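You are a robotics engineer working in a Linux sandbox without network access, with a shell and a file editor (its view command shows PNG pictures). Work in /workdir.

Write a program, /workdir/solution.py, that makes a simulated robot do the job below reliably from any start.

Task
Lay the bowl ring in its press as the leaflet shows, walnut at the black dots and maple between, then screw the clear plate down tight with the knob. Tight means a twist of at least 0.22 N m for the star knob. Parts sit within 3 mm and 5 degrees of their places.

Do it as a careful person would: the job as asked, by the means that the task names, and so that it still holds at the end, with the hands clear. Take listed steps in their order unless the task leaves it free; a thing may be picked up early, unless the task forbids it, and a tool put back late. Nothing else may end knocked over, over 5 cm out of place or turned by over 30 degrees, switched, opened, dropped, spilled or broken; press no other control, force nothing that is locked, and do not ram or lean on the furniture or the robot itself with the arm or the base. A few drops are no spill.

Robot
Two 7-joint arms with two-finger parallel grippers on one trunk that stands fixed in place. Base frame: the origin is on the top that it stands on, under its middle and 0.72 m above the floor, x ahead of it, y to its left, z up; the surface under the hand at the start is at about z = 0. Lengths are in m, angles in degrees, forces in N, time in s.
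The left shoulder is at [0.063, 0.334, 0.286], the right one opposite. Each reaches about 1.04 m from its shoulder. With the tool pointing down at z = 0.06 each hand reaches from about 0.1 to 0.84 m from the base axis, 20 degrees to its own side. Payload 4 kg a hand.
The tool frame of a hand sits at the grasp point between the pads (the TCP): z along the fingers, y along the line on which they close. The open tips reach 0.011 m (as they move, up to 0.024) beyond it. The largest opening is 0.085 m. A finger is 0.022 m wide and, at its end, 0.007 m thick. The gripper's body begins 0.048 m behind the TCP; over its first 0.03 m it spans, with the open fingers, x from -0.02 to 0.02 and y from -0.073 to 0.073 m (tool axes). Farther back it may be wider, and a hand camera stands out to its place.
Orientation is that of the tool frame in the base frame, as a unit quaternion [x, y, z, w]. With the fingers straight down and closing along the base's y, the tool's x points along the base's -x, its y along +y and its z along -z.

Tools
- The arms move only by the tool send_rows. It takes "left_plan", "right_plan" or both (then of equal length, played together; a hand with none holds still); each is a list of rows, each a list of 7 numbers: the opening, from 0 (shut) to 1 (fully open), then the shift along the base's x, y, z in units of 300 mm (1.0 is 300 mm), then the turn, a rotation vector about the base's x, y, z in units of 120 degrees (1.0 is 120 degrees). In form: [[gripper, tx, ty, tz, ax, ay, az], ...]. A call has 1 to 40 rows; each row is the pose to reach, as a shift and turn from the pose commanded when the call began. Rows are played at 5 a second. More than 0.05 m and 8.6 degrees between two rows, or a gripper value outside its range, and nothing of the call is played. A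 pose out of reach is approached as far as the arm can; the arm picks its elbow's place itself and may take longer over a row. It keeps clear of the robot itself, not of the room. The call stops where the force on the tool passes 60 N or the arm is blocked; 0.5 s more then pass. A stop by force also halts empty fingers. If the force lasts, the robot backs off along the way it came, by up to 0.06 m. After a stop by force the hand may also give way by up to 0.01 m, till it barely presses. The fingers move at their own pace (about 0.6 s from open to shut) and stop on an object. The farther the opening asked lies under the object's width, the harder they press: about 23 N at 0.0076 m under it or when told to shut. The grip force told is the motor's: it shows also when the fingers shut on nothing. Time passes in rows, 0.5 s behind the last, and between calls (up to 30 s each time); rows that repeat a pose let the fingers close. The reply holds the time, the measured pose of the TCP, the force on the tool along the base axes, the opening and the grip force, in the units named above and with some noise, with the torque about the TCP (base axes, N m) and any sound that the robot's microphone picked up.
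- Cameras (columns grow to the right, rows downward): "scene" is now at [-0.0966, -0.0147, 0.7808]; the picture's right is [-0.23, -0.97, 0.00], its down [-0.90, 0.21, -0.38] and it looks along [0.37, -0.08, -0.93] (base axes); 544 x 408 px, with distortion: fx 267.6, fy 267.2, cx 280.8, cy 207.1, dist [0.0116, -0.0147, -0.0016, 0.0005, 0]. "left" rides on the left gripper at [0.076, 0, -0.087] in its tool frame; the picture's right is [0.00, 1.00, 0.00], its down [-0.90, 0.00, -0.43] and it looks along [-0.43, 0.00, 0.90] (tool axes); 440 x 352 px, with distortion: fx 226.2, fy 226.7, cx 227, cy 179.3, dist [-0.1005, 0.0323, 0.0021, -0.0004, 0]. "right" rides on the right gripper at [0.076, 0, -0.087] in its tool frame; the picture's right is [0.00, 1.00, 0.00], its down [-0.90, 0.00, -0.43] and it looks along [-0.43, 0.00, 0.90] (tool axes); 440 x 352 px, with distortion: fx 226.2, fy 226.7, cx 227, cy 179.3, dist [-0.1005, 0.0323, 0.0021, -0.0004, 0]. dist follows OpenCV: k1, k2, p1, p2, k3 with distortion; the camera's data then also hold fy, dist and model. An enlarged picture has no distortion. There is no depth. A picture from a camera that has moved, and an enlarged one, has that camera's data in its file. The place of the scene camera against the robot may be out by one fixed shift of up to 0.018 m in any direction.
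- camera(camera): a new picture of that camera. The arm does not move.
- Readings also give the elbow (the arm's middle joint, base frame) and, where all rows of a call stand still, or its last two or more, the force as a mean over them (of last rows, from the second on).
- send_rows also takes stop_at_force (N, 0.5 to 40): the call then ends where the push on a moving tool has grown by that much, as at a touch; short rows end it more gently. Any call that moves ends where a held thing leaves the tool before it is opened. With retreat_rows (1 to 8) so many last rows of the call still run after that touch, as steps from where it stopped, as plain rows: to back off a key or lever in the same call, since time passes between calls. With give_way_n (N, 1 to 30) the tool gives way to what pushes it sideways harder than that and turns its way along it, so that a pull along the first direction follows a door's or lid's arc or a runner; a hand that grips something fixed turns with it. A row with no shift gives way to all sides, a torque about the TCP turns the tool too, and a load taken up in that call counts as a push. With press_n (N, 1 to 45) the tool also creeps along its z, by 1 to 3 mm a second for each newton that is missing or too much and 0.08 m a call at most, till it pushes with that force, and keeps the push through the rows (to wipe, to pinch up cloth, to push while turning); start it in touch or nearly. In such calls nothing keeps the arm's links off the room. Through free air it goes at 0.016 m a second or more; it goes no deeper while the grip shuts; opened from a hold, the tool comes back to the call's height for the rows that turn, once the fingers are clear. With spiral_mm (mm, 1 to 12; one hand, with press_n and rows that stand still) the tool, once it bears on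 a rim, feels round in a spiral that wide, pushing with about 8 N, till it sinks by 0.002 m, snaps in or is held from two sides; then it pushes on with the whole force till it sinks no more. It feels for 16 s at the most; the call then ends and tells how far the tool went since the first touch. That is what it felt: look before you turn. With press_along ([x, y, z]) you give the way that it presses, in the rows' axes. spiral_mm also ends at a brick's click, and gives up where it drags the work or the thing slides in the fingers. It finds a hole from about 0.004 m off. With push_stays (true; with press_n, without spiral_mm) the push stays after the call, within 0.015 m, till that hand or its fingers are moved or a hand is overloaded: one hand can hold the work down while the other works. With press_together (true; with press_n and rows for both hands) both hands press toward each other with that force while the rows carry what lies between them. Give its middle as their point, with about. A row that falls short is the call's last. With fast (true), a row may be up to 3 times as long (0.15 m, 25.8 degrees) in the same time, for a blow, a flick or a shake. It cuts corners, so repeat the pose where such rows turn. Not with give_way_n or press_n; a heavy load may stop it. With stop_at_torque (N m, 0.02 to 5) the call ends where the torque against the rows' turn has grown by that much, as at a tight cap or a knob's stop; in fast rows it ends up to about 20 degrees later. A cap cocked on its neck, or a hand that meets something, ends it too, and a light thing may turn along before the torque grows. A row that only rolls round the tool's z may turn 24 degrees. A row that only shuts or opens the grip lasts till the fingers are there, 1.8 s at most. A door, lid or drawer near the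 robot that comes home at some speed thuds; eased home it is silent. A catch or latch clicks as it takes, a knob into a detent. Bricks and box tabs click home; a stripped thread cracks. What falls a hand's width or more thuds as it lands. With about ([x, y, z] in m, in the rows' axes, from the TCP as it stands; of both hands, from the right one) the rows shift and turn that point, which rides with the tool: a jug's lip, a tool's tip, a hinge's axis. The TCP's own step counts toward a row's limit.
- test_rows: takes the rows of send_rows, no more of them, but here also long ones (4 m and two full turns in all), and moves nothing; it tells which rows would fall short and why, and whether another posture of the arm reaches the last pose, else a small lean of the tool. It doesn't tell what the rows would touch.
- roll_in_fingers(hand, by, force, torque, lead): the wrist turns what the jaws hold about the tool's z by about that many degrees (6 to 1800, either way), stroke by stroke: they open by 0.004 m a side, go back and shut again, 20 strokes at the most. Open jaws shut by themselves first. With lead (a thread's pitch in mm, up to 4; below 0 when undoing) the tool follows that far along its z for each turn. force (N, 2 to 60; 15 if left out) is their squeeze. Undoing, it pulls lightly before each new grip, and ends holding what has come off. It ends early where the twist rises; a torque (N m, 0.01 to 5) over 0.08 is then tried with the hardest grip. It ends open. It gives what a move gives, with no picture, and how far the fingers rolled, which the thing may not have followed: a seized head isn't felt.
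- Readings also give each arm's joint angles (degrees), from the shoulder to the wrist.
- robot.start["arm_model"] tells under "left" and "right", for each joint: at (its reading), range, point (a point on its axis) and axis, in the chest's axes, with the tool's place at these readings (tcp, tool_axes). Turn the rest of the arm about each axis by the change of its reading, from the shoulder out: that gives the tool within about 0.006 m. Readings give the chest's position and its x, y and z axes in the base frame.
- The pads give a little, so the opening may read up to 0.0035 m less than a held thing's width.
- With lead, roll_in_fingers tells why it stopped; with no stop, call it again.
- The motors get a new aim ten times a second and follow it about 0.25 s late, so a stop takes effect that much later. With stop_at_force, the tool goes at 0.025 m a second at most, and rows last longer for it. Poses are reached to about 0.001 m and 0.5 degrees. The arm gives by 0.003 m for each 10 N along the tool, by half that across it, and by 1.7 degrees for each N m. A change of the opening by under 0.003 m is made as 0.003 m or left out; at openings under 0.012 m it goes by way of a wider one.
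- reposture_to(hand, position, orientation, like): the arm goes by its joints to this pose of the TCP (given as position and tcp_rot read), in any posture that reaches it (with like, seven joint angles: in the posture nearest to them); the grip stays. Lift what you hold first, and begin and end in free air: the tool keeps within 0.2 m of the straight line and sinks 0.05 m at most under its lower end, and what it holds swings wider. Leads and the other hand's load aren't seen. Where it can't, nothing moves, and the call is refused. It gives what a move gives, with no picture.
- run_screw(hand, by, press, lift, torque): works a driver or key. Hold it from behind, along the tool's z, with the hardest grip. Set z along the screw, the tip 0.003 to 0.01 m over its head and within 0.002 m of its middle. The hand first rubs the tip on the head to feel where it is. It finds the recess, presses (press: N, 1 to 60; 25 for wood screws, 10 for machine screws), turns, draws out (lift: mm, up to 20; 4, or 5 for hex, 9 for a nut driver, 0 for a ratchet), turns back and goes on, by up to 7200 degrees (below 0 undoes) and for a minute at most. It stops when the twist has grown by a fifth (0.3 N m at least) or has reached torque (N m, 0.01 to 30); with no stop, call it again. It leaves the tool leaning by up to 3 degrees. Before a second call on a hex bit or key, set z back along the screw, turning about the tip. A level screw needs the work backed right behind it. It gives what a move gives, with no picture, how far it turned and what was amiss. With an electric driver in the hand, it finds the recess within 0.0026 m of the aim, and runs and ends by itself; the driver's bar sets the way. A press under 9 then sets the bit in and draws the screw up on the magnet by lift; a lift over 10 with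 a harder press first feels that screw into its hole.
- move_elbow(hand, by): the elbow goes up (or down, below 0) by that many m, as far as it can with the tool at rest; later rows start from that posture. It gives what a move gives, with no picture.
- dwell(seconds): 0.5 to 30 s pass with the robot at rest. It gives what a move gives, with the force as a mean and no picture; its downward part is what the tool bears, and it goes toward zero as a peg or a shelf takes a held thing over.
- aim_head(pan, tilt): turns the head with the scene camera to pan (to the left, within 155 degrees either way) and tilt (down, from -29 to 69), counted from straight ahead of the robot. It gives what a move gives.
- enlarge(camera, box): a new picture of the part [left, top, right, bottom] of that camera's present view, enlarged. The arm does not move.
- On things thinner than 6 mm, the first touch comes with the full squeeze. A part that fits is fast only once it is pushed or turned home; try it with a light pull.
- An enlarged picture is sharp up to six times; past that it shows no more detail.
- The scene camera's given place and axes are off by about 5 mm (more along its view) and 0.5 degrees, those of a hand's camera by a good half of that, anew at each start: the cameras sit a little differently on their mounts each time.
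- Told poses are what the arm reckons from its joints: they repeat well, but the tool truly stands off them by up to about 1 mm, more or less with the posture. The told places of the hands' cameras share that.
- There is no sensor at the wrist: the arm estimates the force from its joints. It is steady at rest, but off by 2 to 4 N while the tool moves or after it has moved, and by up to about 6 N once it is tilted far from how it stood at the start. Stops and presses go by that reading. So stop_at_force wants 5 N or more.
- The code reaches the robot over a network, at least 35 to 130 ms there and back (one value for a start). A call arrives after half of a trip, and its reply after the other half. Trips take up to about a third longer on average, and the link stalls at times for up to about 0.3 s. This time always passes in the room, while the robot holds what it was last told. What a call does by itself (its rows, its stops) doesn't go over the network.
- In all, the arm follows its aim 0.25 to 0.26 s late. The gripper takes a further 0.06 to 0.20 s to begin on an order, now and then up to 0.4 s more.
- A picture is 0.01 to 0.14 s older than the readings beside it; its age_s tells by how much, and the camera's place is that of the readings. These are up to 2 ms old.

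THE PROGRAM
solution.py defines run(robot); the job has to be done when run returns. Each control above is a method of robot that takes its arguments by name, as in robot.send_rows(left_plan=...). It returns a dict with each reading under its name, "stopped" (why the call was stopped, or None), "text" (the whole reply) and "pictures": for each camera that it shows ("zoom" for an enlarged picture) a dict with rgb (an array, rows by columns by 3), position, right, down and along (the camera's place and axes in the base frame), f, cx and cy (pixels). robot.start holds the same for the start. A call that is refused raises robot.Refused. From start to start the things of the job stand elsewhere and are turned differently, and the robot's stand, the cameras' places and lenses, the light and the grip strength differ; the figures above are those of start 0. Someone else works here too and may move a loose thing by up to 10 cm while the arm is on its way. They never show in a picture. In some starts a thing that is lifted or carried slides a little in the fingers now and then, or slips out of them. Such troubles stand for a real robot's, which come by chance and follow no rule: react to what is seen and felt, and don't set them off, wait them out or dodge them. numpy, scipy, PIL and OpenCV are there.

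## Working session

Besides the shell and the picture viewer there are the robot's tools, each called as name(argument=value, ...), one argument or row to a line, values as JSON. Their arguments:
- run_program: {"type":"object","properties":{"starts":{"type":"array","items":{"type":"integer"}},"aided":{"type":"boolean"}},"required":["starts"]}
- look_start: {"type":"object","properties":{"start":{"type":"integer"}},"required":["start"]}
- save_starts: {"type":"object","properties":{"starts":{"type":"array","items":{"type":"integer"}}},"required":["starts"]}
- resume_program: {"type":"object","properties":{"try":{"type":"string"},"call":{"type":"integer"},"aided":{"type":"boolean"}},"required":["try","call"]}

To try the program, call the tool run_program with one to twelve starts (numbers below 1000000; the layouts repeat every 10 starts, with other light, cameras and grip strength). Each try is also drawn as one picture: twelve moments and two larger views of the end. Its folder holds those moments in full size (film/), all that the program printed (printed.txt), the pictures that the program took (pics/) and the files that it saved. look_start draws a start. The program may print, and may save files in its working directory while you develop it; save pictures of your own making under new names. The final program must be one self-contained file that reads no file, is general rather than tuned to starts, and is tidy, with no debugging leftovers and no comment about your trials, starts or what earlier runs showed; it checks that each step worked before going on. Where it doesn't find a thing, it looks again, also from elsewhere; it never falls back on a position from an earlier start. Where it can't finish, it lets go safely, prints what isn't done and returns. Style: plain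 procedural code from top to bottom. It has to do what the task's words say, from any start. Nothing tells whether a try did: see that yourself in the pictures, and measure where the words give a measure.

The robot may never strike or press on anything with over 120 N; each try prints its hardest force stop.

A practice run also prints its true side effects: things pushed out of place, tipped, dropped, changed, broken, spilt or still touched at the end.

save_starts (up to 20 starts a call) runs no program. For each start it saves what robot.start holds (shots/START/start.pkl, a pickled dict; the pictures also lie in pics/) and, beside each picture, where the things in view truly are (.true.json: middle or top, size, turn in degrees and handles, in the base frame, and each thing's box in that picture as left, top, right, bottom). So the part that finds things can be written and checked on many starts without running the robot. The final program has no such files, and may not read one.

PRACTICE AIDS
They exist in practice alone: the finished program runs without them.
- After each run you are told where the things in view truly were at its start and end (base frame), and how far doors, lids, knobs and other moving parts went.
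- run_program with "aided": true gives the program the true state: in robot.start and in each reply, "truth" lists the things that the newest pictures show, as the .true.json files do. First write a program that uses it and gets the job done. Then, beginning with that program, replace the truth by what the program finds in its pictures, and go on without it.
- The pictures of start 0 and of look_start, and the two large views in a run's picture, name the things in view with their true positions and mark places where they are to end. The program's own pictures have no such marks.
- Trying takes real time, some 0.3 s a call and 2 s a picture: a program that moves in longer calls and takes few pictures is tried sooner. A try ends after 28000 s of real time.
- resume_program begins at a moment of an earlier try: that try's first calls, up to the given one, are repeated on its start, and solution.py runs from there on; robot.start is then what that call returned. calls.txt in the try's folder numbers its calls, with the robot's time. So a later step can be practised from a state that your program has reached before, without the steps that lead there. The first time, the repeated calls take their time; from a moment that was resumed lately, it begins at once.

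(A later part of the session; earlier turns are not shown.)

```bash
cd /workdir; cat src/f_survey.py src/g_fetch.py
```

```text
# ---------------------------------------------------------------- getting to know the bench

def begin(robot):
    """The state that the steps share."""
    job = SimpleNamespace(robot=robot, reading=dict(robot.start), aim={}, opening={},
                          lens=dict(robot.start["pictures"]), load=np.zeros((0, 4)),
                          random=np.random.default_rng(0), press_heading=None, seen=[], empty=[],
                          held=None, laid=set(), plate_on=False, knob_on=False, in_doubt=False,
                          plate_astray=False, tight=False)
    job.mount_error = {camera: np.zeros(6) for camera in job.lens}
    for hand in SIDE:
        job.aim[hand] = position, axes = tool_pose(job, hand)
        job.opening[hand] = FULL_OPENING
        lens = job.lens[hand]
        job.lens[hand] = dict(lens, position=(lens["position"] - position) @ axes,
                              **{key: lens[key] @ axes for key in ("right", "down", "along")})
    return job


def survey(job):
    """Find the wall, the leaflet and the press, and choose the hand that works at the press."""
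    for pan, tilt in ((None, None), (0, 62), (25, 62), (-25, 62), (0, 50)):
        if pan is not None:
            job.robot.aim_head(pan=pan, tilt=tilt)
            job.lens["scene"] = take_picture(job, "scene")
        job.wall, job.leaflet = find_room(job.lens["scene"])
        job.press = find_press(job.lens["scene"])
        if job.wall and job.leaflet and job.press is not None:
            job.main = "right" if job.press[1] > 0 else "left"
            return
    raise Trouble("the press and its leaflet are not in sight")


def dot_places(x, y, heading):
    return np.array([[x, y, FENCE_TOP] + DOT_CIRCLE * level(heading + 90 * k) for k in range(4)])


def calibrate(job):
    """View the dots from several sides to learn the press's pose and how the main camera sits."""
    hand, views = job.main, []
    park(job, OTHER[hand])
    postures = []
    for closing in range(0, 360, 30):
        axes = tool_axes(level(closing))
        q = best_posture(job, hand, job.press + up(0.17) - 0.01 * axes[:, 0], axes)[0]
        if q is not None:
            postures.append(q)
    postures.sort(key=lambda q: -q[6] * np.sign(job.reading[hand + "_joint angles"][6]))
    for first in (1, 0, 2):
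        for q in postures[first::3]:
            travel(job, hand, q)
            picture = take_picture(job, hand, job.press + up(FENCE_TOP), 0.105)
            dots = find_dots(picture, job.press)
            if dots is not None:
                views.append((picture, dots))
        if len(views) >= 3:
            break
    else:
        raise Trouble("the dots of the press are not in sight")

    def misfit(unknown):
        places = dot_places(*unknown[:3])
        errors = [unknown[3:6] / 0.006, unknown[6:] / 0.01]
        for picture, dots in views:
            nearest = np.linalg.norm(dots[:, None] - places, axis=2).argmin(1)
            errors.append(project(remounted(picture, unknown[3:]), places[nearest])
                          - project(picture, dots))
        return np.concatenate(errors, axis=None)

    dots = views[0][1]
    guess = [*dots.mean(0)[:2], wrap(heading_of(dots[0] - dots[2]), 90), *np.zeros(6)]
    found = least_squares(misfit, guess, x_scale="jac", loss="soft_l1").x
    print("calibrated", len(views), found.round(5).tolist(), np.abs(misfit(found)).max().round(2))
    shift = np.array([*found[:2], 0]) - job.press
    job.press, job.press_heading = job.press + shift, found[2]
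    job.mount_error[hand] = found[3:]
    job.mount_error["scene"][:3] = [shift @ job.lens["scene"][key]
                                    for key in ("right", "down", "along")]
    job.wall.middle, job.leaflet.middle = job.wall.middle + shift, job.leaflet.middle + shift


def look_at(job, camera, near):
    """The parts that a close picture shows around a place, the nearest first."""
    picture, parts = take_picture(job, camera, near, 0.09), []
    for spot in spot_parts(job, picture):
        part = locate_part(job, picture, spot) if apart(spot.position, near) < 0.035 else None
        print("   look", camera, spot.kind, spot.position[:2].round(3), part and (part.kind, part.position.round(4), round(heading_of(part.axes[:, 0]) - 90, 1), part.axes[2].round(2), round(part.fit, 2), part.others))
        if part and part.fit > 0.45:
            parts.append(part)
    return sorted(parts, key=lambda part: apart(part.position, near))


def viewpoints(job):
    """Bring one camera after another to bear on the bench, and name it each time."""
    for hand in SIDE:
        park(job, hand)
    yield "scene"
    side = -SIDE[job.main]
    for height in (0.24, 0.16):
        for x, y in ((0.2, 0.52), (0.2, 0.3), (-0.05, 0.5), (0.42, 0.45), (0.0, 0.13), (0.35, 0.1),
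                     (0.2, -0.1), (0.0, -0.13), (0.4, -0.25), (0.2, -0.45)):
            for hand in (OTHER[job.main], job.main):
                q = posture_over(job, hand, np.array([x, y * side, 0]), height)
                if q is not None:
                    park(job, OTHER[hand])
                    set_opening(job, hand, FULL_OPENING)
                    travel(job, hand, q)
                    yield hand
                    break


def remember(job, part):
    job.seen = [old for old in job.seen if apart(old.position, part.position) > 0.02] + [part]


def find_part(job, kind):
    """A loose part of a kind: one seen earlier on, else the first that a search turns up.

    The scene camera is not believed about places that proved empty from close by.
    """
    search = viewpoints(job)
    while not any(part.kind == kind for part in job.seen):
        camera = next(search, None)
        if camera is None:
            job.empty, job.in_doubt = [], True
            raise Trouble(f"no loose {kind} is in sight")
        for spot in spot_parts(job, take_picture(job, camera)):
            known = [old.position for old in job.seen] + (job.empty if camera == "scene" else [])
            if all(apart(place, spot.position) > 0.015 for place in known):
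                for part in look_at(job, camera, spot.position):
                    remember(job, part)
    distances = [apart(part.position, job.press) if part.kind == kind else np.inf
                 for part in job.seen]
    return job.seen.pop(int(np.argmin(distances)))


# ---------------------------------------------------------------- fetching a part

def grips_of(part):
    """Directions along which the jaws can close, the widths met, and how poor each grip is."""
    x, y, z = part.axes.T
    if part.kind in WOODS:
        grips = [(x, 0.028, 0), (y, 0.05, 3), (z, 0.022, 0)]
    else:
        width = KNOB_WIDTH if part.kind == "knob" else 0.036
        grips = [(part.axes @ level(a), width, 0) for a in range(0, 180, 15)]
    return [(sign * closing, width, flaw) for closing, width, flaw in grips for sign in (1, -1)
            if abs(closing[2]) < 0.65]


def grasp_pose(job, part, closing, width, pitch):
    """The tool's pose for a grip, shifted or raised to keep the fingers clear, and its drawback."""
    axes, aside = tool_axes(closing, pitch), np.cross(closing, up(1))
    reach = 0.012 if part.kind in WOODS else 0.005
    shifts = np.array(list(product(np.linspace(-reach, reach, 5), (-0.0045, 0, 0.0045))))
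    positions = (part.position - (FINGER_TIP - shape_of(part.kind).depth) * axes[:, 2]
                 + shifts @ np.array([aside, closing]))
    fingers = np.array([[x, side * (width / 2 + FINGER_PLAY + out), FINGER_TIP - back]
                        for x in np.linspace(-0.011, 0.011, 5) for side in (1, -1)
                        for out, back in ((0, 0), (0.004, 0), (0.008, 0), (0.013, 0.014),
                                          (0.02, 0.03))])
    fingers = positions[:, None] + fingers @ axes.T
    rises = np.maximum(known_heights(job, fingers) + 0.0015 - fingers[..., 2], 0).max(1)
    if part.kind == "plate":
        rises = np.maximum(rises, 0.011 * np.linalg.norm(np.cross(axes[:, 2], part.axes[:, 2])))
    offsets = np.abs((part.clutter - part.position) @ np.c_[aside, closing] - shifts[:, None])
    in_the_way = np.all(np.abs(offsets - [0, width / 2 + 0.01]) < [0.012, 0.006], axis=2)
    crowding = in_the_way.sum(1) * CLUTTER_CELL ** 2 / (0.024 * 0.012)
    drawbacks = 800 * rises + 8 * np.sqrt(crowding) + np.abs(shifts) @ [200, 300]
    best = drawbacks.argmin()
    plain = rises[best] < 0.002 and shifts[best, 0] == 0 and pitch == 0
    return positions[best] + up(rises[best]), axes, drawbacks[best], plain


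def lies_plainly(job, part):
    """Whether a part stands upright on the bench, and not on the edge of the press."""
    foot = placed(shape_of(part.kind).foot, (part.position, part.axes))
    return is_level(part) and foot[:, 2].min() < 0.002 and not covered(
        foot, polygon(np.sqrt(2) * BOARD_HALF, 4, 45), press_pose(job), -0.003).any()


def plan_grasp(job, part, slot=None):
    """The cheapest grasp of a part. A direct one lets the main hand take it to its place."""
    best = SimpleNamespace(cost=np.inf)
    for pitch, hand, (closing, width, flaw) in product(
            (0, 13, 26, 39), (job.main, OTHER[job.main]), grips_of(part)):
        cost = pitch / 10 + flaw + 6 * abs(closing[2]) + 0.5 * job.random.random()
        if cost + 5 * (hand != job.main) >= best.cost:
            continue
        position, axes, drawback, plain = grasp_pose(job, part, closing, width, pitch)
        direct = hand == job.main and plain and not flaw and lies_plainly(job, part)
        cost += drawback + 4 * (not direct) + (hand != job.main)
        if cost >= best.cost or drawback > 25:
            continue
        hover = position + (max(0.07, HOVER - position[2]) / axes[2, 2]) * axes[:, 2]
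        q, strain = best_posture(job, hand, [hover, position], axes)
        if q is None:
            continue
        if direct and slot is not None:
            place, seated = slot_pose(job, slot)
            end = best_posture(job, hand, place * [1, 1, 0] + up(HOVER), seated @ part.axes.T @ axes)[0]
            direct = end is not None
            cost += np.abs(end - q).max() / 150 if direct else 4
        if cost + strain < best.cost:
            best = SimpleNamespace(cost=cost + strain, hand=hand, posture=q, closing=closing,
                                   pitch=pitch, width=width, direct=direct, part=part,
                                   drawback=drawback)
    if np.isinf(best.cost):
        raise Trouble(f"the {part.kind} lies out of reach")
    print("grasp", part.kind, best.hand, best.pitch, best.closing.round(2), best.width, best.direct, round(best.drawback, 1), round(best.cost, 1))
    return best


def holds(job):
    hand = job.held.hand
    return job.reading[hand + "_grip_force"] > 8 and job.reading[hand + "_width"] > SHUT + 0.003


def look_again(job, grasp):
    """From over a part, see exactly how it lies, and fit the grasp to that."""
    old = grasp.part
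    parts = look_at(job, grasp.hand, old.position)
    for part in parts:
        remember(job, part)
    if not parts:
        job.empty.append(old.position)
        raise Trouble(f"the {old.kind} is no longer there")
    part = parts[0]
    closings = [closing for closing, width, _ in grips_of(part) if width == grasp.width]
    closing = max(closings, key=lambda closing: closing @ grasp.closing, default=np.zeros(3))
    if (part.kind != old.kind or closing @ grasp.closing < 0.8
            or abs(part.axes[:, 2] @ old.axes[:, 2]) < 0.9 or is_level(part) != is_level(old)):
        raise Trouble(f"the {old.kind} lies differently now")
    position, axes, drawback, plain = grasp_pose(job, part, closing, grasp.width, grasp.pitch)
    if drawback > grasp.drawback + 3:
        raise Trouble(f"the {old.kind} needs another grip")
    job.seen = [other for other in job.seen if other is not part]
    grasp.part, grasp.closing = part, closing
    grasp.direct &= plain and lies_plainly(job, part)


def take(job, grasp, look=True):
    """Go over a part, grip it and lift it."""
    hand, kind = grasp.hand, grasp.part.kind
    park(job, OTHER[hand])
    set_opening(job, hand, grasp.width + 2 * FINGER_PLAY)
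    travel(job, hand, grasp.posture)
    if look:
        look_again(job, grasp)
    position, axes, _, _ = grasp_pose(job, grasp.part, grasp.closing, grasp.width, grasp.pitch)
    move(job, hand, position - (0.026 if look else 0.05) * axes[:, 2], axes)
    if move(job, hand, position, stop_at_force=8)["stopped"]:
        grasp.direct &= np.linalg.norm(position - job.aim[hand][0]) < 0.002
        move(job, hand, job.aim[hand][0] - 0.001 * axes[:, 2])
    job.held, (position, axes) = grasp, job.aim[hand]
    grasp.direct &= abs(set_opening(job, hand, SHUT) - grasp.width + 0.001) < 0.003
    grasp.part.position = grasp.part.position - (grasp.part.position - position) @ axes[:, 1] * axes[:, 1]
    grasp.tool = position, axes
    if holds(job):
        foot = placed(shape_of(kind).foot, (grasp.part.position, grasp.part.axes))
        job.load = np.c_[(foot - position) @ axes, np.full(len(foot), 0.01)]
        move(job, hand, position + up(max(HOVER - position[2], CARRY - foot[:, 2].min())))
    if not holds(job):
        raise Trouble(f"the {kind} did not come along")


def back_off(job, hand):
    """Draw the fingers back along their length to a safe height."""
    position, axes = job.aim[hand]
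    if position[2] < HOVER - 0.005:
        move(job, hand, position + (HOVER - position[2]) * axes[:, 2] / axes[2, 2])


def let_go(job, gap=0.012):
    hand = job.held.hand
    job.held, job.load = None, np.zeros((0, 4))
    set_opening(job, hand, min(job.reading[hand + "_width"] + gap, FULL_OPENING))
    back_off(job, hand)


def free_places(job, part):
    """Bare places on the bench that suit the main hand, the nearest to a part first."""
    picture, cell = take_picture(job, "scene"), 0.005
    grid = ground_grid(np.array([0.25, 0, 0]), 0.3, 0.6, cell)
    view = sample(tints_against_bench(picture), project(picture, grid))
    bare = (view[..., 0] < 0.17) & (view[..., 2] > -0.9)
    bare &= (np.abs(grid - job.press).max(2) > BOARD_HALF) & (grid[..., 0] > 0.05)
    for other in spot_parts(job, picture) + job.seen:
        bare &= apart(grid, other.position) > shape_of(other.kind).radius
    bare = cv2.morphologyEx(np.uint8(bare), cv2.MORPH_CLOSE, disc(3))
    room = cv2.distanceTransform(np.pad(bare, 1), cv2.DIST_L2, 5)[1:-1, 1:-1] * cell
    reach = apart(grid, SHOULDER[job.main])
    good = (room > shape_of(part.kind).radius + 0.025) & (reach > 0.3) & (reach < 0.68)
    places = grid[::4, ::4][good[::4, ::4]]
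    return places[np.argsort(np.linalg.norm(places - part.position, axis=1))]


def rightings(grasp):
    """Turns that level the held part as far as the tool can lean, the fullest first."""
    top, tool = grasp.part.axes[:, 2], grasp.tool[1]
    tops = [top, -top] if grasp.part.kind in WOODS else [top]
    turns = []
    for top, share in product(tops, np.linspace(1, 0, 19)):
        hinge = np.cross(top, up(1)) if abs(top[2]) < 0.99 else tool[:, 1]
        angle = np.arccos(np.clip(top[2], -1, 1))
        change = Rotation.from_rotvec(share * angle * hinge / np.linalg.norm(hinge)).as_matrix()
        if (change @ tool)[2, 2] < -level(56)[0]:
            turns.append(((1 - share) * angle, change))
    turns.sort(key=lambda option: option[0])
    return [change for _, change in turns[:2] + turns[4::4]]


def plan_set_down(job):
    """A bare place for the held part: the arm's posture over it, the tool's pose, the part there."""
    hand, part, (tool_position, tool) = job.held.hand, job.held.part, job.held.tool
    places = free_places(job, part)
    for righting in rightings(job.held):
        best = (np.inf,)
        for place in places[:30].tolist() + places[30::4].tolist():
            distance = 10 * np.linalg.norm(place - part.position)
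            if distance > best[0]:
                break
            for heading in range(0, 360, 40):
                change = turn("Z", heading) @ righting
                there = SimpleNamespace(kind=part.kind, axes=change @ part.axes, clutter=part.clutter[:0])
                there.position = place + up(rest_height(part.kind, there.axes))
                position = there.position + change @ (tool_position - part.position)
                q, strain = best_posture(job, hand, [position + up(CARRY), position], change @ tool)
                cost = distance + strain + 0.5 * job.random.random()
                if cost < best[0]:
                    best = (cost, q, position, there)
        if np.isfinite(best[0]):
            return best[1:]
    raise Trouble(f"there is no room to put the {part.kind} down")


def set_aside(job):
    """Put the held part down where the main hand can take it well."""
    hand = job.held.hand
    q, position, part = plan_set_down(job)
    print("   set aside at", part.position.round(3), part.axes[2].round(2))
    travel(job, hand, q)
    move(job, hand, position + up(0.02))
    move(job, hand, position - up(0.008), stop_at_force=6)
    let_go(job, 0.012 if is_level(part) else 0.024)
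    if is_level(part):
        remember(job, part)


def fetch(job, kind, slot=None):
    """Get a part of a kind into the main hand, held upright."""
    for _ in range(4):
        grasp = plan_grasp(job, find_part(job, kind), slot)
        take(job, grasp)
        if grasp.direct:
            return
        set_aside(job)
    raise Trouble(f"no good grip on the {kind} was found")
```

```bash
cd /workdir; cat src/h_lay.py src/i_clamp.py src/j_main.py src/dev.py src/x7.py; cat w/lp.py
```

```text
# ---------------------------------------------------------------- laying the ring

def lower(job, place, height):
    """Go down over a place till the held part bears on something; gives the tool's height."""
    move(job, job.main, place * [1, 1, 0] + up(height), stop_at_force=8)
    return job.reading[job.main + "_position"][2]


def wiggle(job, axes, size):
    """Press lightly and circle ever less widely, so that a segment slips off the chamfers."""
    position = job.aim[job.main][0]
    angles = np.radians(np.arange(1, 21) * 45)[:, None]
    sizes = size * np.clip(np.linspace(1.8, 0, 20), 0, 1)[:, None]
    shifts = sizes * (np.sin(angles) * axes[:, 0] + 0.6 * np.cos(angles) * axes[:, 1])
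    play(job, job.main, shifts, np.zeros_like(shifts), press_n=8)
    height = job.reading[job.main + "_position"][2]
    job.aim[job.main] = (position * [1, 1, 0] + up(height - 0.002), axes)
    return height


def lay_segment(job, slot):
    """Rest a segment on the fence, where the gap is wider, slide it inward and seat it."""
    kind, hand = WOODS[slot % 2], job.main
    fetch(job, kind, slot)
    place, seated = slot_pose(job, slot)
    place, axes = place * [1, 1, 0], seated @ job.held.part.axes.T @ job.held.tool[1]
    beside = place + 0.005 * seated[:, 0]
    travel(job, hand, best_posture(job, hand, place + up(HOVER), axes)[0])
    move(job, hand, beside + up(0.085), axes)
    on_fence = lower(job, beside, 0.053)
    print("   fence", on_fence)
    if not 0.055 < on_fence < 0.069:
        raise Trouble(f"the {kind} did not come down on the fence")
    move(job, hand, place + up(on_fence + 0.001))
    print("   first", round(on_fence - lower(job, place, on_fence - 0.012), 4))
    for size in (0.0015, 0.003):
        depth = on_fence - wiggle(job, axes, size)
        print("   depth", round(depth, 4))
        if depth > FENCE_TOP - BOARD_TOP - 0.0012:
            break
    else:
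        raise Trouble(f"the {kind} did not go into its place")
    move(job, hand, job.aim[hand][0] + up(0.002))
    let_go(job, 0.006)
    job.laid.add(slot)


def inspect_press(job):
    """See what sits right in the press, and take off whatever else lies on it."""
    for _ in range(8):
        scan = compare_views(view_all_round(job, job.press), job.press)
        stray = None
        if job.plate_astray:
            stray = find_stray(job, scan, "plate")
            job.plate_astray = stray is not None
        if stray is None and not job.plate_on:
            job.laid = {slot for slot in range(8)
                        if slot_content(job, scan, slot) == WOODS[slot % 2]}
        stray = stray or find_stray(job, scan, "knob" if job.plate_on else "maple")
        if stray is None:
            job.in_doubt = False
            return
        if stray.kind == "plate" and apart(stray.position, job.press) < 0.004:
            travel(job, job.main, over_rod(job, HOVER))
            job.plate_on = is_down(job, "plate")
            job.plate_astray = not job.plate_on
            if job.plate_on:
                continue
        take(job, plan_grasp(job, stray), look=False)
        set_aside(job)
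    raise Trouble("the press could not be cleared")


# ---------------------------------------------------------------- plate and knob

def over_rod(job, height):
    """A posture over the rod from which the wrist can turn far in the sense that tightens."""
    postures = [best_posture(job, job.main, job.press + up(height), tool_axes(level(heading)))[0]
                for heading in range(0, 360, 20)]
    return min((q for q in postures if q is not None), default=None,
               key=lambda q: abs(SIDE[job.main] * q[6] + 135))


def gap_under(job, kind):
    """How far the plate or the knob is above its seat, as seen from over the rod; None if unseen."""
    seat = job.press + up(rest_height(kind, np.eye(3)) + (RING_TOP if kind == "plate" else BOSS_TOP))
    picture = take_picture(job, job.main, seat, 0.045)
    slides = [job.aim[job.main][1][:, 1], up(1)]
    fits = [fit_edges(picture, kind, (seat + up(gap), turn("Z", heading)), slides, up(1), 0.004)
            for gap in (0, 0.006) for heading in range(0, shape_of(kind).period, 15)]
    pose, fit = max(fits, key=lambda option: option[1])
    print("   gap", kind, (pose[0] - seat).round(4), round(heading_of(pose[1][:, 0]), 1), round(fit, 2))
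    return pose[0][2] - seat[2] if fit > 0.45 and apart(pose[0], seat) < 0.002 else None


def is_down(job, kind):
    gap = gap_under(job, kind)
    return gap is not None and abs(gap) < 0.0025


def twist_about_rod(job, angle, step, **options):
    """Turn the tool where it is, in the sense that tightens."""
    twists = np.arange(step, angle + step, step)[:, None] * up(-1)
    return play(job, job.main, np.zeros_like(twists), twists, **options)


def lay_plate(job):
    """Thread the plate on the rod, boss up, and lower it onto the ring."""
    hand = job.main
    fetch(job, "plate")
    hang = job.held.tool[0][2]
    travel(job, hand, posture_over(job, hand, job.press, hang + CARRY, [0]))
    move(job, hand, job.press + OFF + up(hang + ROD_TOP + 0.012))
    height = lower(job, job.press + OFF, hang + RING_TOP - 0.004)
    if height > hang + ROD_TOP - 0.008:
        move(job, hand, job.aim[hand][0], rest=3, press_n=10, spiral_mm=4)
        height = lower(job, tool_pose(job, hand)[0], hang + RING_TOP - 0.004)
    print("   plate at", round(height - hang - RING_TOP, 4))
    if height > hang + RING_TOP + 0.012:
        raise Trouble("the plate did not go down the rod")
    let_go(job)
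    move(job, hand, job.press + up(HOVER))
    job.plate_on = is_down(job, "plate")
    if not job.plate_on:
        job.in_doubt = job.plate_astray = True
        raise Trouble("the plate does not lie flat on the ring")


def start_knob(job):
    """Press the knob on the rod and turn it till a light pull no longer takes it off."""
    hand = job.main
    fetch(job, "knob")
    hang = job.held.tool[0][2]
    travel(job, hand, over_rod(job, hang + CARRY))
    height = lower(job, job.press + OFF, hang + ROD_TOP - 0.004)
    print("   knob at", round(height - hang - ROD_TOP, 4))
    if height > hang + ROD_TOP + 0.012:
        raise Trouble("the knob did not come down on the rod")
    twist_about_rod(job, 280, 14, press_n=7)
    if not move(job, hand, job.aim[hand][0] + up(0.01), stop_at_force=12)["stopped"]:
        raise Trouble("the knob did not take the thread")
    job.knob_on = True
    let_go(job)


def straddle_knob(job):
    """Bring the open fingers down round the knob on the rod."""
    hand = job.main
    set_opening(job, hand, KNOB_WIDTH + 0.02)
    travel(job, hand, over_rod(job, HOVER))
    gap = gap_under(job, "knob")
    if gap is None:
        job.knob_on, job.in_doubt = False, True
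        raise Trouble("the knob is not on the rod")
    star = job.press + up(BOSS_TOP + gap + rest_height("knob", np.eye(3)))
    if move(job, hand, star + up(FINGER_TIP - shape_of("knob").depth), stop_at_force=10)["stopped"]:
        raise Trouble("the fingers did not get round the knob")


def measure_twist(job, squeeze):
    """Turn on with a light grip till the fingers slip; gives the twist that the knob withstands."""
    key = job.main + "_wrist_torque"
    idle = twist_about_rod(job, 12, 4)[key][2]
    set_opening(job, job.main, KNOB_WIDTH - squeeze)
    twist = twist_about_rod(job, 40, 4)[key][2] - idle
    set_opening(job, job.main, KNOB_WIDTH + 0.02)
    print("   twist", squeeze, twist)
    return twist


def tighten_knob(job):
    """Run the knob down, then check by the twist and by eye that it is tight on the plate."""
    hand = job.main
    straddle_knob(job)
    for _ in range(5):
        if command(job, hand, "roll_in_fingers", by=1800, force=15, torque=TIGHTEN_TO,
                   lead=THREAD_PITCH_MM)["stopped"]:
            break
    back_off(job, hand)
    straddle_knob(job)
    tight = any(measure_twist(job, squeeze) > 1.4 * TIGHT for squeeze in (0.002, 0.005, 0.008))
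    back_off(job, hand)
    job.tight = tight and is_down(job, "knob")
    if not job.tight:
        raise Trouble("the knob is not tight on the plate")


# ---------------------------------------------------------------- the job

def next_step(job):
    """Do the first thing that is still to be done, in the order of the leaflet."""
    open_slots = [slot for slot in (0, 2, 4, 6, 1, 3, 5, 7) if slot not in job.laid]
    if job.press_heading is None:
        calibrate(job)
    elif job.in_doubt:
        inspect_press(job)
    elif open_slots:
        lay_segment(job, open_slots[0])
        job.in_doubt = len(open_slots) == 1
    elif not job.plate_on:
        lay_plate(job)
    elif not job.knob_on:
        start_knob(job)
    else:
        tighten_knob(job)


def note_mishap(job):
    """A part that was in the hand near the press may have ended up on it."""
    if job.held and apart(job.aim[job.held.hand][0], job.press) < 0.27:
        job.in_doubt = True
        job.plate_astray |= job.held.part.kind == "plate"


def free_hands(job):
    """Put down what is still held, and bring the hands up."""
    if job.held and holds(job):
        position = job.aim[job.held.hand][0]
        height = job.held.tool[0][2] - job.held.part.position[2] + CARRY + 0.015
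        move(job, job.held.hand, position + up(max(0, height - position[2])))
        set_aside(job)
    elif job.held:
        let_go(job)
    for hand in SIDE:
        back_off(job, hand)


def work(job):
    """Go on, after mishaps too, till the knob is tight or the mishaps are too many."""
    mishaps = 0
    while not job.tight:
        try:
            free_hands(job)
            next_step(job)
        except Trouble as trouble:
            print(f"Mishap: {trouble}.")
            mishaps += 1
            if mishaps == MOST_MISHAPS:
                raise
            note_mishap(job)


def stand_clear(job):
    """Leave nothing in the hands and the arms out of the way, as far as that can be done."""
    for step, *arguments in ((free_hands,), (park, "left"), (park, "right")) * 2:
        try:
            step(job, *arguments)
        except Trouble as trouble:
            print(f"Mishap: {trouble}.")


def run(robot):
    job = begin(robot)
    try:
        survey(job)
    except Trouble as trouble:
        print(f"Nothing is done: {trouble}.")
        return
    try:
        work(job)
        print("The ring is laid and the plate is screwed down tight.")
    except Trouble:
        steps = {f"{8 - len(job.laid)} segments are not laid": len(job.laid) == 8,
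                 "the plate is not on": job.plate_on, "the knob is not tight": job.tight}
        print("Giving up:", "; ".join(text for text, done in steps.items() if not done) + ".")
    stand_clear(job)


import pickle, time
_run = run
class _Proxy:
    def __init__(s, robot):
        s._r = robot; s.start = robot.start; s.Refused = robot.Refused; s.log = [('start', {}, robot.start)]
    def __getattr__(s, name):
        def call(**kw):
            try:
                r = getattr(s._r, name)(**kw)
            except s._r.Refused as e:
                print('   REFUSED', name, e); raise
            s.log.append((name, kw, r))
            h = kw.get('hand') or ('left' if 'left_plan' in kw else 'right')
            if h + '_position' in r:
                extra = [l for l in r['text'].split('\n') if not l.startswith(('left_', 'right_', 'chest', 'head', 'time', 'left joints', 'right joints'))]
                if name == 'roll_in_fingers': extra.append(str(r[h + '_wrist_torque']))
                print('   #%d %s %.1fs %s' % (len(s.log) - 1, name[:5], r['time_s'], h[0]), r[h + '_position'], r[h + '_ft_force'], r[h + '_width'], r[h + '_grip_force'], [int(a) for a in r[h + '_joint angles']], *extra)
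            else:
                print('   #%d %s' % (len(s.log) - 1, name), r['text'][:200] if name == 'test_rows' else '')
            return r
        return call
def run(robot):
    p = _Proxy(robot); t = time.time()
    try:
        _run(p)
    finally:
        pickle.dump(p.log, open('log.pkl', 'wb')); print('real', round(time.time() - t))

def revive(robot, name, found=None):
    L = pickle.load(open(f'/workdir/runs/{name}/log.pkl', 'rb'))
    job = begin(SimpleNamespace(start=L[0][2])); survey(job); del L
    if found is None:
        line = [l for l in open(f'/workdir/runs/{name}/printed.txt') if l.startswith('calibrated')][0]
        found = eval(line[line.index('['):line.index(']') + 1])
    found = np.array(found); shift = np.array([*found[:2], 0]) - job.press
    job.press, job.press_heading = job.press + shift, found[2]
    job.mount_error[job.main] = found[3:]
    job.mount_error["scene"][:3] = [shift @ job.lens["scene"][key] for key in ("right", "down", "along")]
    job.wall.middle, job.leaflet.middle = job.wall.middle + shift, job.leaflet.middle + shift
    job.robot = robot; job.reading.update(robot.start)
    for h in SIDE: job.aim[h] = tool_pose(job, h); job.opening[h] = min(0.085, job.reading[h + '_width'])
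    return job


def run(robot):
    job = revive(robot, '017_start5')
    job.laid = set(range(8)); job.plate_on = True
    hand = job.main
    print(is_down(job, 'plate'))
    job.seen = [SimpleNamespace(kind='knob', position=np.array([0.4533, 0.0189, 0.0165]), axes=turn('Z', 5), clutter=np.zeros((0, 3)))]
    for off in (0.004, 0.0025, 0.0015, 0):
        OFF[0] = off
        try:
            start_knob(job); break
        except Trouble as t:
            print('T', off, t); free_hands(job)
    work(job); stand_clear(job)
import sys,pickle,cv2,numpy as np
# lp.py run cols scale idx...
L=pickle.load(open(f'runs/{sys.argv[1]}/log.pkl','rb'))
cols=int(sys.argv[2]); sc=float(sys.argv[3]); ims=[]
for i in map(int,sys.argv[4:]):
    for k,p in L[i][2]['pictures'].items():
        im=cv2.resize(p['rgb'],(int(440*sc),int(352*sc)),interpolation=cv2.INTER_AREA if sc<1 else cv2.INTER_CUBIC)
        im=(255*(im/255)**0.8).astype(np.uint8); cv2.putText(im,str(i),(5,25),0,0.8,(255,255,0),2); ims.append(im)
while len(ims)%cols: ims.append(ims[0]*0)
cv2.imwrite('w/a.png',np.vstack([np.hstack(ims[k:k+cols]) for k in range(0,len(ims),cols)])[...,::-1])
```

View /workdir/start0/pics/000_scene.png

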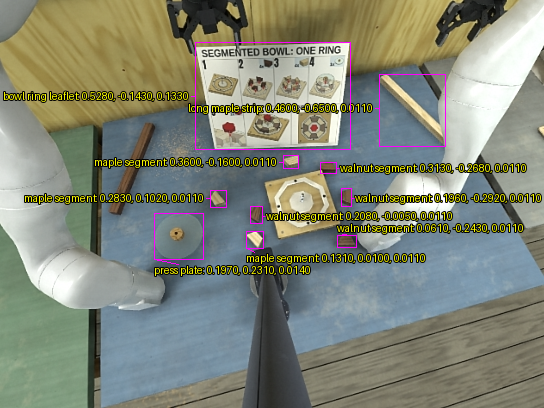

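```bash
cd /workdir; ls runs; for r in 018_start5 019_start5 020_start5 021_start5; do echo == $r; cut -c1-330 runs/$r/printed.txt | tail -42; done
```

```text
002_start0
003_start5
004_start5
005_start3
006_start15
007_start0
008_start0
009_start5
010_start5
011_start7
012_start4
012_start7
013_start4
014_start4
015_start7
016_start7
017_start5
018_start5
019_start5
020_start5
021_start5
== 018_start5
chest axes: [[1.0, 0.0, 0.0], [0.0, 1.0, 0.0], [0.0, 0.0, 1.0]]
head pan, tilt: [19.6, 64.4]
fingers rolled: 750.0
strokes: 5
[{'name': 'star knob', 'centre': [0.31, 0.15, 0.08], 'size': [0.043, 0.043, 0.023], 'yaw': 170.0, 'tilt': 0, 'foot_top_z': [0.069, 0.092]}]
   #17 enlarge 
   #18 roll_ 1200.2s r [0.3097, 0.15, 0.1022] [-2.0, -0.6, 0.1] 0.0635 0.1 [63, 42, 1, 83, -2, 54, -58] fingers rolled: 276.0 strokes: 4 stopped: the twist at the wrist rose to the torque asked for [0.08, -0.34, 0.03]
time_s: 1200.2
left_position: [0.06, 0.6921, 0.2677]
left_tcp_rot: [0.708, 0.706, -0.002, 0.001]
left_ft_force: [-1.6, -0.1, 0.7]
left_mean force: [-1.53, 0.0, 0.56]
left_wrist_torque: [0.07, -0.27, 0.19]
left_width: 0.0476
left_grip_force: 0.0
left_joint angles: [-87.5, 10.0, 3.2, 103.0, -0.5, 67.2, 1.0]
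left_elbow: [0.0581, 0.4041, 0.7]
right_position: [0.3097, 0.15, 0.1022]
right_tcp_rot: [1.0, 0.022, -0.004, -0.003]
right_ft_force: [-2.0, -0.6, 0.1]
right_mean force: [-2.15, -0.63, -0.02]
right_wrist_torque: [0.08, -0.34, 0.03]
right_width: 0.0635
right_grip_force: 0.1
right_joint angles: [63.0, 42.7, 1.7, 83.0, -2.1, 54.4, -58.0]
right_elbow: [0.1942, -0.078, 0.595]
chest position: [-0.0001, -0.0001, 0.2859]
chest axes: [[1.0, 0.0, 0.0], [0.0, 1.0, 0.0], [0.0, 0.0, 1.0]]
head pan, tilt: [19.6, 64.4]
fingers rolled: 276.0
strokes: 4
stopped: the twist at the wrist rose to the torque asked for
[{'name': 'star knob', 'centre': [0.31, 0.15, 0.08], 'size': [0.043, 0.043, 0.023], 'yaw': -115.0, 'tilt': 0, 'foot_top_z': [0.068, 0.091]}]
   #19 enlarge 
   #20 send_ 1201.8s r [0.3097, 0.15, 0.1021] [-1.8, -0.6, 0.0] 0.0835 0.0 [63, 42, 1, 83, -2, 54, -58]
   #21 send_ 1202.8s r [0.3098, 0.1496, 0.1255] [-3.0, -2.3, 0.5] 0.0835 0.0 [63, 40, 1, 81, -2, 57, -58]
   #22 enlarge 
   #23 repos 1204.6s r [0.3004, 0.0299, 0.2961] [-2.7, -0.7, -1.4] 0.0835 0.0 [43, 18, -16, 86, 5, 75, -40]
   #24 repos 1211.0s r [0.2102, -0.3993, 0.2288] [-1.8, -2.3, 0.2] 0.0835 0.2 [-83, -20, -38, 133, -14, 64, -51]
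   #25 repos 1214.5s r [0.0593, -0.6925, 0.2672] [-0.9, -0.6, 1.9] 0.0835 0.2 [-89, 10, 1, 103, 0, 66, 0]
   #26 enlarge 
real 240
== 019_start5
>> 8 [-0.46, -0.27, -0.01] -5.16 (-115.0, [0.068, 0.091]) head pan, tilt: [19.6, 64.4]
   #32 send_ 1222.2s r [0.3094, 0.1498, 0.1026] [-1.3, -0.8, -0.6] 0.042 28.8 [64, 42, 4, 83, -4, 54, -65]
   #33 dwell 1223.2s r [0.3094, 0.1501, 0.1029] [-2.2, -0.2, -0.8] 0.042 28.3 [64, 42, 4, 83, -4, 54, -66]
   #34 camera 
>> 10 [-0.39, -0.3, -0.35] -7.34 (-115.0, [0.068, 0.091]) head pan, tilt: [19.6, 64.4]
   #35 send_ 1224.8s r [0.3098, 0.1501, 0.103] [-1.7, -2.5, -0.1] 0.0415 27.5 [65, 42, 5, 83, -4, 54, -68]
   #36 dwell 1225.8s r [0.3098, 0.1501, 0.1029] [-1.5, -0.8, 1.8] 0.0415 27.5 [65, 42, 5, 83, -4, 54, -68]
   #37 camera 
>> 13 [-0.25, -0.24, -0.05] -10.21 (-116.0, [0.068, 0.091]) head pan, tilt: [19.6, 64.4]
   #38 send_ 1226.7s r [0.3098, 0.1501, 0.1028] [-1.0, -1.1, 1.0] 0.0415 27.9 [65, 42, 5, 83, -5, 54, -70]
   #39 dwell 1227.7s r [0.3098, 0.1501, 0.1027] [-1.5, -1.6, 0.8] 0.0415 27.9 [65, 42, 5, 83, -5, 54, -70]
   #40 camera 
>> 16 [0.27, -0.12, 0.33] -12.63 (-116.0, [0.068, 0.091]) head pan, tilt: [19.6, 64.4]
   #41 send_ 1228.5s r [0.3098, 0.1502, 0.1026] [-0.3, -1.6, -1.0] 0.0415 27.8 [65, 42, 6, 83, -6, 54, -73]
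   #42 dwell 1229.6s r [0.3098, 0.1502, 0.1025] [-0.3, -0.6, 0.2] 0.042 27.8 [65, 42, 6, 83, -6, 54, -73]
   #43 camera 
>> 20 [-0.25, 0.05, 0.28] -16.55 (-119.0, [0.068, 0.091]) head pan, tilt: [19.6, 64.4]
   #44 send_ 1230.4s r [0.3097, 0.1502, 0.1025] [-0.8, -0.8, -0.1] 0.042 27.8 [66, 42, 6, 83, -6, 54, -74]
   #45 dwell 1231.5s r [0.3097, 0.1502, 0.1024] [-0.7, -1.4, 0.7] 0.0415 27.5 [66, 42, 6, 83, -6, 54, -73]
   #46 camera 
>> 19 [-0.14, 0.04, -0.05] -16.21 (-119.0, [0.068, 0.091]) head pan, tilt: [19.6, 64.4]
   #47 send_ 1232.3s r [0.3096, 0.15, 0.1021] [-0.2, -0.7, -0.9] 0.0415 27.7 [66, 42, 6, 83, -6, 54, -73]
   #48 dwell 1233.4s r [0.3096, 0.15, 0.102] [-0.3, -2.1, -1.1] 0.0415 27.7 [66, 42, 6, 83, -5, 54, -73]
   #49 camera 
>> 18 [0.66, -0.36, -0.07] -15.63 (-119.0, [0.068, 0.091]) head pan, tilt: [19.6, 64.4]
   #50 send_ 1234.2s r [0.3096, 0.15, 0.102] [-0.5, -1.3, 0.4] 0.0415 28.0 [65, 42, 6, 83, -5, 54, -72]
   #51 dwell 1235.2s r [0.3096, 0.15, 0.1019] [-0.2, -1.9, 0.7] 0.0415 28.1 [65, 42, 6, 83, -5, 54, -72]
   #52 camera 
>> 17 [0.0, 0.04, -0.26] -14.7 (-119.0, [0.068, 0.091]) head pan, tilt: [19.6, 64.4]
   #53 send_ 1236.0s r [0.3097, 0.15, 0.1019] [-0.4, -1.8, 0.4] 0.0415 27.6 [65, 42, 6, 83, -5, 54, -72]
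   #54 dwell 1237.2s r [0.3097, 0.15, 0.1018] [0.0, -1.6, -1.0] 0.0415 27.5 [65, 42, 6, 83, -5, 54, -71]
   #55 camera 
>> 16 [0.59, -0.34, -0.17] -13.78 (-119.0, [0.068, 0.091]) head pan, tilt: [19.6, 64.4]
   #56 send_ 1238.0s r [0.3097, 0.15, 0.1017] [-0.4, -1.3, -0.6] 0.0415 27.8 [65, 42, 5, 83, -5, 54, -70]
   #57 dwell 1239.0s r [0.3097, 0.15, 0.1016] [-0.8, -3.1, -0.7] 0.0415 27.7 [65, 42, 5, 83, -5, 54, -70]
   #58 camera 
>> 14 [0.74, -0.25, -0.23] -11.82 (-118.0, [0.068, 0.091]) head pan, tilt: [19.6, 64.4]
   #59 send_ 1240.5s r [0.3097, 0.15, 0.1018] [-0.8, -2.7, -0.6] 0.0603 0.1 [65, 42, 5, 83, -4, 54, -69]
   #60 dwell 1241.5s r [0.3097, 0.1501, 0.1019] [-0.5, -2.3, -0.4] 0.0603 0.0 [65, 42, 5, 83, -4, 54, -69]
   #61 camera 
>> open [0.31, -0.08, -0.08] -11.25 (-118.0, [0.068, 0.091]) head pan, tilt: [19.6, 64.4]
real 120
== 020_start5
   #1 camera 
>> open [ 0.09 -0.35  0.03] [0.02 0.02 0.  ] 0.0 0.0635 2.52 [42.0, -115.0] head pan, tilt: [19.6, 64.4]
   #2 send_ 1205.7s r [0.3098, 0.1496, 0.1022] [-1.7, -0.2, -0.1] 0.0429 17.2 [63, 42, 1, 82, -2, 54, -58]
>> 0.041 [ 0.06 -0.35 -0.02] [0.27 0.02 0.12] 17.7 0.0429 2.52 [42.0, -115.0] head pan, tilt: [19.6, 64.4]
   #3 send_ 1212.8s r [0.3097, 0.1496, 0.1019] [-1.5, -0.7, 0.5] 0.0429 17.1 [63, 42, 2, 83, -2, 54, -60]
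>> 3 [ 0.09 -0.32 -0.11] [0.24 0.03 0.14] 17.2 0.0429 -0.34 [42.0, -115.0] head pan, tilt: [19.6, 64.4]
   #4 send_ 1226.6s r [0.3096, 0.1496, 0.1017] [-2.0, -0.5, 0.9] 0.0429 16.7 [63, 42, 2, 83, -2, 54, -60]
>> 0.038 [ 0.02 -0.31 -0.16] [0.27 0.03 0.11] 17.3 0.0429 -0.34 [42.0, -115.0] head pan, tilt: [19.6, 64.4]
   #5 send_ 1234.5s r [0.3094, 0.1497, 0.1018] [-1.9, 0.2, 1.4] 0.0423 16.1 [63, 42, 3, 83, -3, 54, -62]
>> 6 [ 0.14 -0.28 -0.21] [0.27 0.03 0.08] 16.5 0.0423 -3.44 [42.0, -115.0] head pan, tilt: [19.6, 64.4]
   #6 send_ 1248.7s r [0.3095, 0.1497, 0.1026] [-1.8, -1.5, 1.5] 0.0423 29.7 [63, 42, 3, 82, -3, 54, -63]
>> 0.034 [-0.18 -0.38 -0.29] [0.42 0.1  0.17] 30.0 0.0423 -3.55 [42.0, -114.0] head pan, tilt: [19.6, 64.4]
   #7 send_ 1256.5s r [0.3095, 0.1501, 0.103] [-3.6, -2.6, 2.6] 0.042 29.3 [64, 42, 3, 82, -4, 54, -65]
>> 9 [ 0.07 -0.48 -0.26] [0.39 0.07 0.15] 28.5 0.042 -6.42 [42.0, -113.0] head pan, tilt: [19.6, 64.4]
   #8 send_ 1270.2s r [0.3094, 0.1503, 0.1018] [-2.9, 0.6, 1.5] 0.0415 28.8 [66, 42, 6, 83, -6, 54, -73]
>> head pan, tilt: [19.6, 64.4] [-0.03, -0.47, 0.75]
>> 20 [-0.17 -0.26  0.26] [0.37 0.23 0.09] 28.5 0.042 -16.91 [42.0, -120.0] head pan, tilt: [19.6, 64.4]
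   #9 send_ 1280.2s r [0.3096, 0.1502, 0.1016] [-1.3, 0.9, 0.7] 0.0429 30.5 [68, 42, 11, 83, -10, 54, -89]
>> head pan, tilt: [19.6, 64.4] [0.37, -0.22, 0.78]
>> 40 [ 0.22 -0.29  0.18] [0.29 0.11 0.19] 31.0 0.0429 -36.98 [42.0, -132.0] head pan, tilt: [19.6, 64.4]
   #10 send_ 1290.2s r [0.31, 0.1503, 0.1022] [-1.3, -2.3, 1.9] 0.0429 30.6 [73, 43, 19, 84, -16, 54, -115]
>> head pan, tilt: [19.6, 64.4] [0.41, -0.27, 0.79]
>> 70 [ 0.4  -0.45  0.16] [0.12 0.3  0.3 ] 30.7 0.0429 -67.0 [41.0, -132.0] head pan, tilt: [19.6, 64.4]
   #11 send_ 1300.5s r [0.3102, 0.1497, 0.102] [-0.2, 0.4, -0.2] 0.0429 30.7 [78, 44, 27, 84, -22, 56, -140]
>> head pan, tilt: [19.6, 64.4] [0.06, -0.36, 0.79]
>> 100 [-0.04 -0.45  0.06] [0.09 0.32 0.35] 30.9 0.0429 -96.97 [41.0, -133.0] head pan, tilt: [19.6, 64.4]
   #12 send_ 1310.5s r [0.3094, 0.1494, 0.1022] [-2.8, -0.3, 0.1] 0.0603 0.0 [78, 44, 28, 84, -23, 56, -141]
>> open [ 0.12 -0.51 -0.06] [0.02 0.01 0.  ] 0.1 0.0603 -97.54 [41.0, -133.0] head pan, tilt: [19.6, 64.4]
real 284
== 021_start5
   knob at 0.0013
   #30 send_ 1082.1s r [0.3103, 0.1509, 0.1071] [-6.2, -1.1, 6.3] 0.0429 30.7 [92, 52, 57, 84, -46, 68, -117]
   #31 send_ 1083.4s r [0.3103, 0.1509, 0.1071] [-5.3, -0.2, 0.2] 0.0429 30.6 [92, 52, 57, 84, -46, 68, -117] stopped in row 1 (right hand): the force on the tool changed by as much as was asked; the commanded pose now lies on the row's line, as far along as the tool got
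   #32 send_ 1084.8s r [0.3119, 0.1495, 0.107] [-2.6, -1.1, 0.7] 0.0557 0.1 [92, 53, 57, 83, -46, 68, -117]
   #33 send_ 1085.5s r [0.312, 0.1492, 0.1255] [-1.9, -1.5, -0.5] 0.0557 0.0 [92, 51, 58, 82, -44, 70, -118]
   #34 send_ 1086.9s r [0.3119, 0.1493, 0.1255] [-2.1, -1.4, -0.4] 0.0635 0.1 [92, 51, 58, 82, -44, 70, -118]
   #35 repos 1093.8s r [0.3561, 0.1407, 0.1706] [-2.2, -3.4, 0.4] 0.0635 0.0 [58, 39, 1, 74, -1, 65, 4]
   #36 repos 1100.7s r [0.3098, 0.1496, 0.1254] [-2.3, -1.6, 0.4] 0.0635 0.1 [61, 40, -2, 81, 1, 57, 126]
   #37 enlarge 
   gap knob [ 0.     -0.0002  0.0042] 2.9 0.68
   #38 send_ 1102.5s r [0.3101, 0.1498, 0.1044] [-3.1, -1.1, 0.4] 0.0635 0.1 [60, 42, -2, 82, 2, 54, 125]
   #39 roll_ 1168.9s r [0.3104, 0.1499, 0.1032] [-1.3, -2.2, 1.8] 0.0632 0.0 [83, 46, 38, 84, -31, 59, -158] fingers rolled: 1030.0 strokes: 6 [0.3, -0.23, -0.15]
   #40 roll_ 1230.0s r [0.3101, 0.1504, 0.1012] [-2.0, -2.7, 0.3] 0.0629 0.0 [83, 46, 37, 84, -30, 59, -169] fingers rolled: 730.0 strokes: 5 [0.54, -0.4, 0.04]
   #41 roll_ 1251.6s r [0.3101, 0.1501, 0.1013] [-0.2, -1.4, 0.0] 0.0623 0.1 [59, 43, -5, 82, 4, 54, -33] fingers rolled: 11.0 strokes: 2 stopped: the twist at the wrist rose to the torque asked for [0.28, -0.12, -0.1]
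   #42 send_ 1252.5s r [0.3102, 0.1503, 0.1246] [-3.8, -0.6, -0.8] 0.0623 0.0 [59, 41, -5, 81, 4, 57, -33]
   #43 send_ 1253.7s r [0.31, 0.1497, 0.1251] [-3.7, -0.7, -1.1] 0.0623 0.1 [59, 41, -5, 81, 4, 57, -33]
   #44 repos 1262.5s r [0.3096, 0.1498, 0.125] [-2.0, -1.6, -0.2] 0.0623 0.1 [61, 41, -2, 81, 1, 57, 126]
   #45 enlarge 
   gap knob [ 0.     -0.0002 -0.002 ] 17.9 0.69
   #46 send_ 1264.6s r [0.31, 0.1497, 0.0982] [-3.2, -0.4, 1.9] 0.0623 0.1 [61, 43, -2, 83, 2, 53, 125]
   #47 send_ 1265.8s r [0.3104, 0.15, 0.0983] [-2.8, -0.7, -0.3] 0.0623 0.0 [63, 43, 1, 83, -1, 53, 116]
   #48 send_ 1267.2s r [0.3105, 0.1501, 0.0983] [-2.6, -0.7, -0.4] 0.0423 2.6 [63, 43, 1, 83, -1, 53, 116]
   #49 send_ 1270.2s r [0.3103, 0.1499, 0.0995] [-3.7, -3.7, 3.3] 0.0429 17.9 [69, 43, 12, 83, -10, 54, 83]
   #50 send_ 1272.2s r [0.3103, 0.1499, 0.0994] [-3.0, -3.1, 1.1] 0.0635 0.1 [69, 43, 12, 83, -10, 54, 83]
   twist 0.002 -0.07
   #51 send_ 1273.3s r [0.3095, 0.1498, 0.0983] [-3.5, -1.4, -0.1] 0.0635 0.1 [70, 43, 14, 83, -12, 54, 73]
   #52 send_ 1275.1s r [0.3101, 0.1501, 0.0983] [-4.0, 0.9, 0.7] 0.0429 17.8 [70, 43, 14, 83, -12, 54, 73]
   #53 send_ 1278.2s r [0.3103, 0.1496, 0.0984] [-2.5, -1.8, 2.7] 0.0415 18.1 [76, 44, 25, 83, -21, 56, 40]
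   #54 send_ 1279.8s r [0.3103, 0.1496, 0.0984] [-2.6, -1.5, 1.4] 0.0635 0.0 [76, 44, 25, 83, -21, 56, 39]
   twist 0.005 0.03
   #55 send_ 1280.9s r [0.3096, 0.1497, 0.0986] [-1.8, -1.2, 1.6] 0.0635 0.2 [78, 44, 27, 83, -23, 57, 29]
   #56 send_ 1282.8s r [0.3102, 0.1496, 0.0987] [-2.1, -0.9, 2.0] 0.0429 30.3 [78, 44, 28, 83, -23, 57, 29]
   #57 send_ 1285.4s r [0.3104, 0.1499, 0.0988] [-1.3, -1.9, 1.2] 0.0429 30.3 [83, 46, 37, 84, -31, 59, -3]
   #58 send_ 1286.9s r [0.3103, 0.1499, 0.0987] [-2.4, -1.6, 0.9] 0.0635 0.1 [83, 47, 37, 84, -31, 59, -4]
   twist 0.008 0.7
   #59 send_ 1287.9s r [0.3098, 0.1503, 0.1249] [-2.7, -1.5, 1.2] 0.0635 0.0 [84, 45, 40, 82, -30, 63, -4]
   #60 enlarge 
   gap knob [-0.0001  0.0001 -0.0006] 0.0 0.67
   #61 repos 1291.8s r [0.198, -0.2201, 0.1967] [-2.3, 0.6, 2.1] 0.0635 0.2 [64, -11, 21, 138, 5, 51, 0]
   #62 repos 1299.5s r [0.125, -0.4701, 0.2895] [-0.3, -0.8, 0.9] 0.0635 0.1 [-95, -22, -17, 125, -6, 76, -1]
   #63 repos 1301.7s r [0.0595, -0.6924, 0.2678] [-3.1, 0.0, 0.4] 0.0635 0.0 [-88, 10, 2, 103, 0, 67, 1]
real 316
```

```bash
cd /workdir; ls runs/021_start5; tail -28 runs/021_start5/calls.txt | cut -c1-200; cat src/x6.py; cat src/x5.py
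```

```text
calls.txt
film
film.png
log.pkl
pics
printed.txt
solution.py
531 1100.7 s reposture_to
532 1100.8 s enlarge
533 1102.5 s send_rows
534 1168.9 s roll_in_fingers
535 1230.0 s roll_in_fingers
536 1251.6 s roll_in_fingers
537 1252.5 s send_rows
538 1253.7 s send_rows
539 1262.5 s reposture_to
540 1262.5 s enlarge
541 1264.6 s send_rows
542 1265.8 s send_rows
543 1267.2 s send_rows
544 1270.2 s send_rows
545 1272.2 s send_rows
546 1273.3 s send_rows
547 1275.1 s send_rows
548 1278.2 s send_rows
549 1279.8 s send_rows
550 1280.9 s send_rows
551 1282.8 s send_rows
552 1285.4 s send_rows
553 1286.9 s send_rows
554 1287.9 s send_rows
555 1287.9 s enlarge
556 1291.8 s reposture_to
557 1299.5 s reposture_to
558 1301.7 s reposture_to


def run(robot):
    job = revive(robot, '017_start5')
    job.laid = set(range(8)); job.plate_on = True
    hand = job.main
    def show(tag, n=12):
        T = []
        for _ in range(n):
            r = robot._r.dwell(seconds=0.5); T.append(r[hand + '_wrist_torque'])
        job.reading.update(r)
        t = [t for t in r.get('truth') or [] if 'knob' in t['name'] or 'plate' in t['name']]
        print('>>', tag, np.mean(T, 0).round(2), np.std(T, 0).round(2), r[hand + '_grip_force'], r[hand + '_width'], round(heading_of(tool_pose(job, hand)[1][:, 0]), 2), [x['yaw'] for x in t], r['text'].split('\n')[-1][:100])
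    robot.camera(camera=hand)
    show('open', 3)
    p, a = job.aim[hand]
    for w, d in ((0.041, 3), (0.038, 6), (0.034, 9)):
        set_opening(job, hand, w); show(w, 6)
        move(job, hand, p, turn('Z', -d) @ a); show(d)
    for d in (20, 40, 70, 100):
        r = move(job, hand, p, turn('Z', -d) @ a); print('>>', r['text'].split('\n')[-1], r[hand + '_wrist_torque']); show(d, 8)
    set_opening(job, hand, 0.06); show('open', 3)


def inhand(job):
    p, a = job.aim[job.main]
    return take_picture(job, job.main, p + 0.023 * a[:, 2], 0.045)

def knob(job):
    hand = job.main
    fetch(job, "knob"); inhand(job)
    travel(job, hand, posture_over(job, hand, job.press, HOVER, [0])); inhand(job)
    move(job, hand, job.press + up(HOVER))
    move(job, hand, job.press + up(0.095), stop_at_force=6); inhand(job)
    for k in range(4):
        r = command(job, hand, "roll_in_fingers", by=1800, force=15, torque=0.3, lead=1.25)
        print(r['text'])
        print([t for t in r.get('truth') or [] if 'knob' in t['name']])
        inhand(job)
        if r['stopped'] or 'twist' in r['text']: break
    let_go(job, 0.02); take_picture(job, hand, job.press + up(0.03), 0.09)

def run(robot):
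    job = revive(robot, '017_start5')
    job.laid = set(range(8)); job.plate_on = True
    job.seen = [SimpleNamespace(kind='knob', position=np.array([0.4533, 0.0189, 0.0165]), axes=turn('Z', 5), clutter=np.zeros((0, 3)))]
    knob(job)
    park(job, job.main); take_picture(job, "scene", job.press, 0.12)
```

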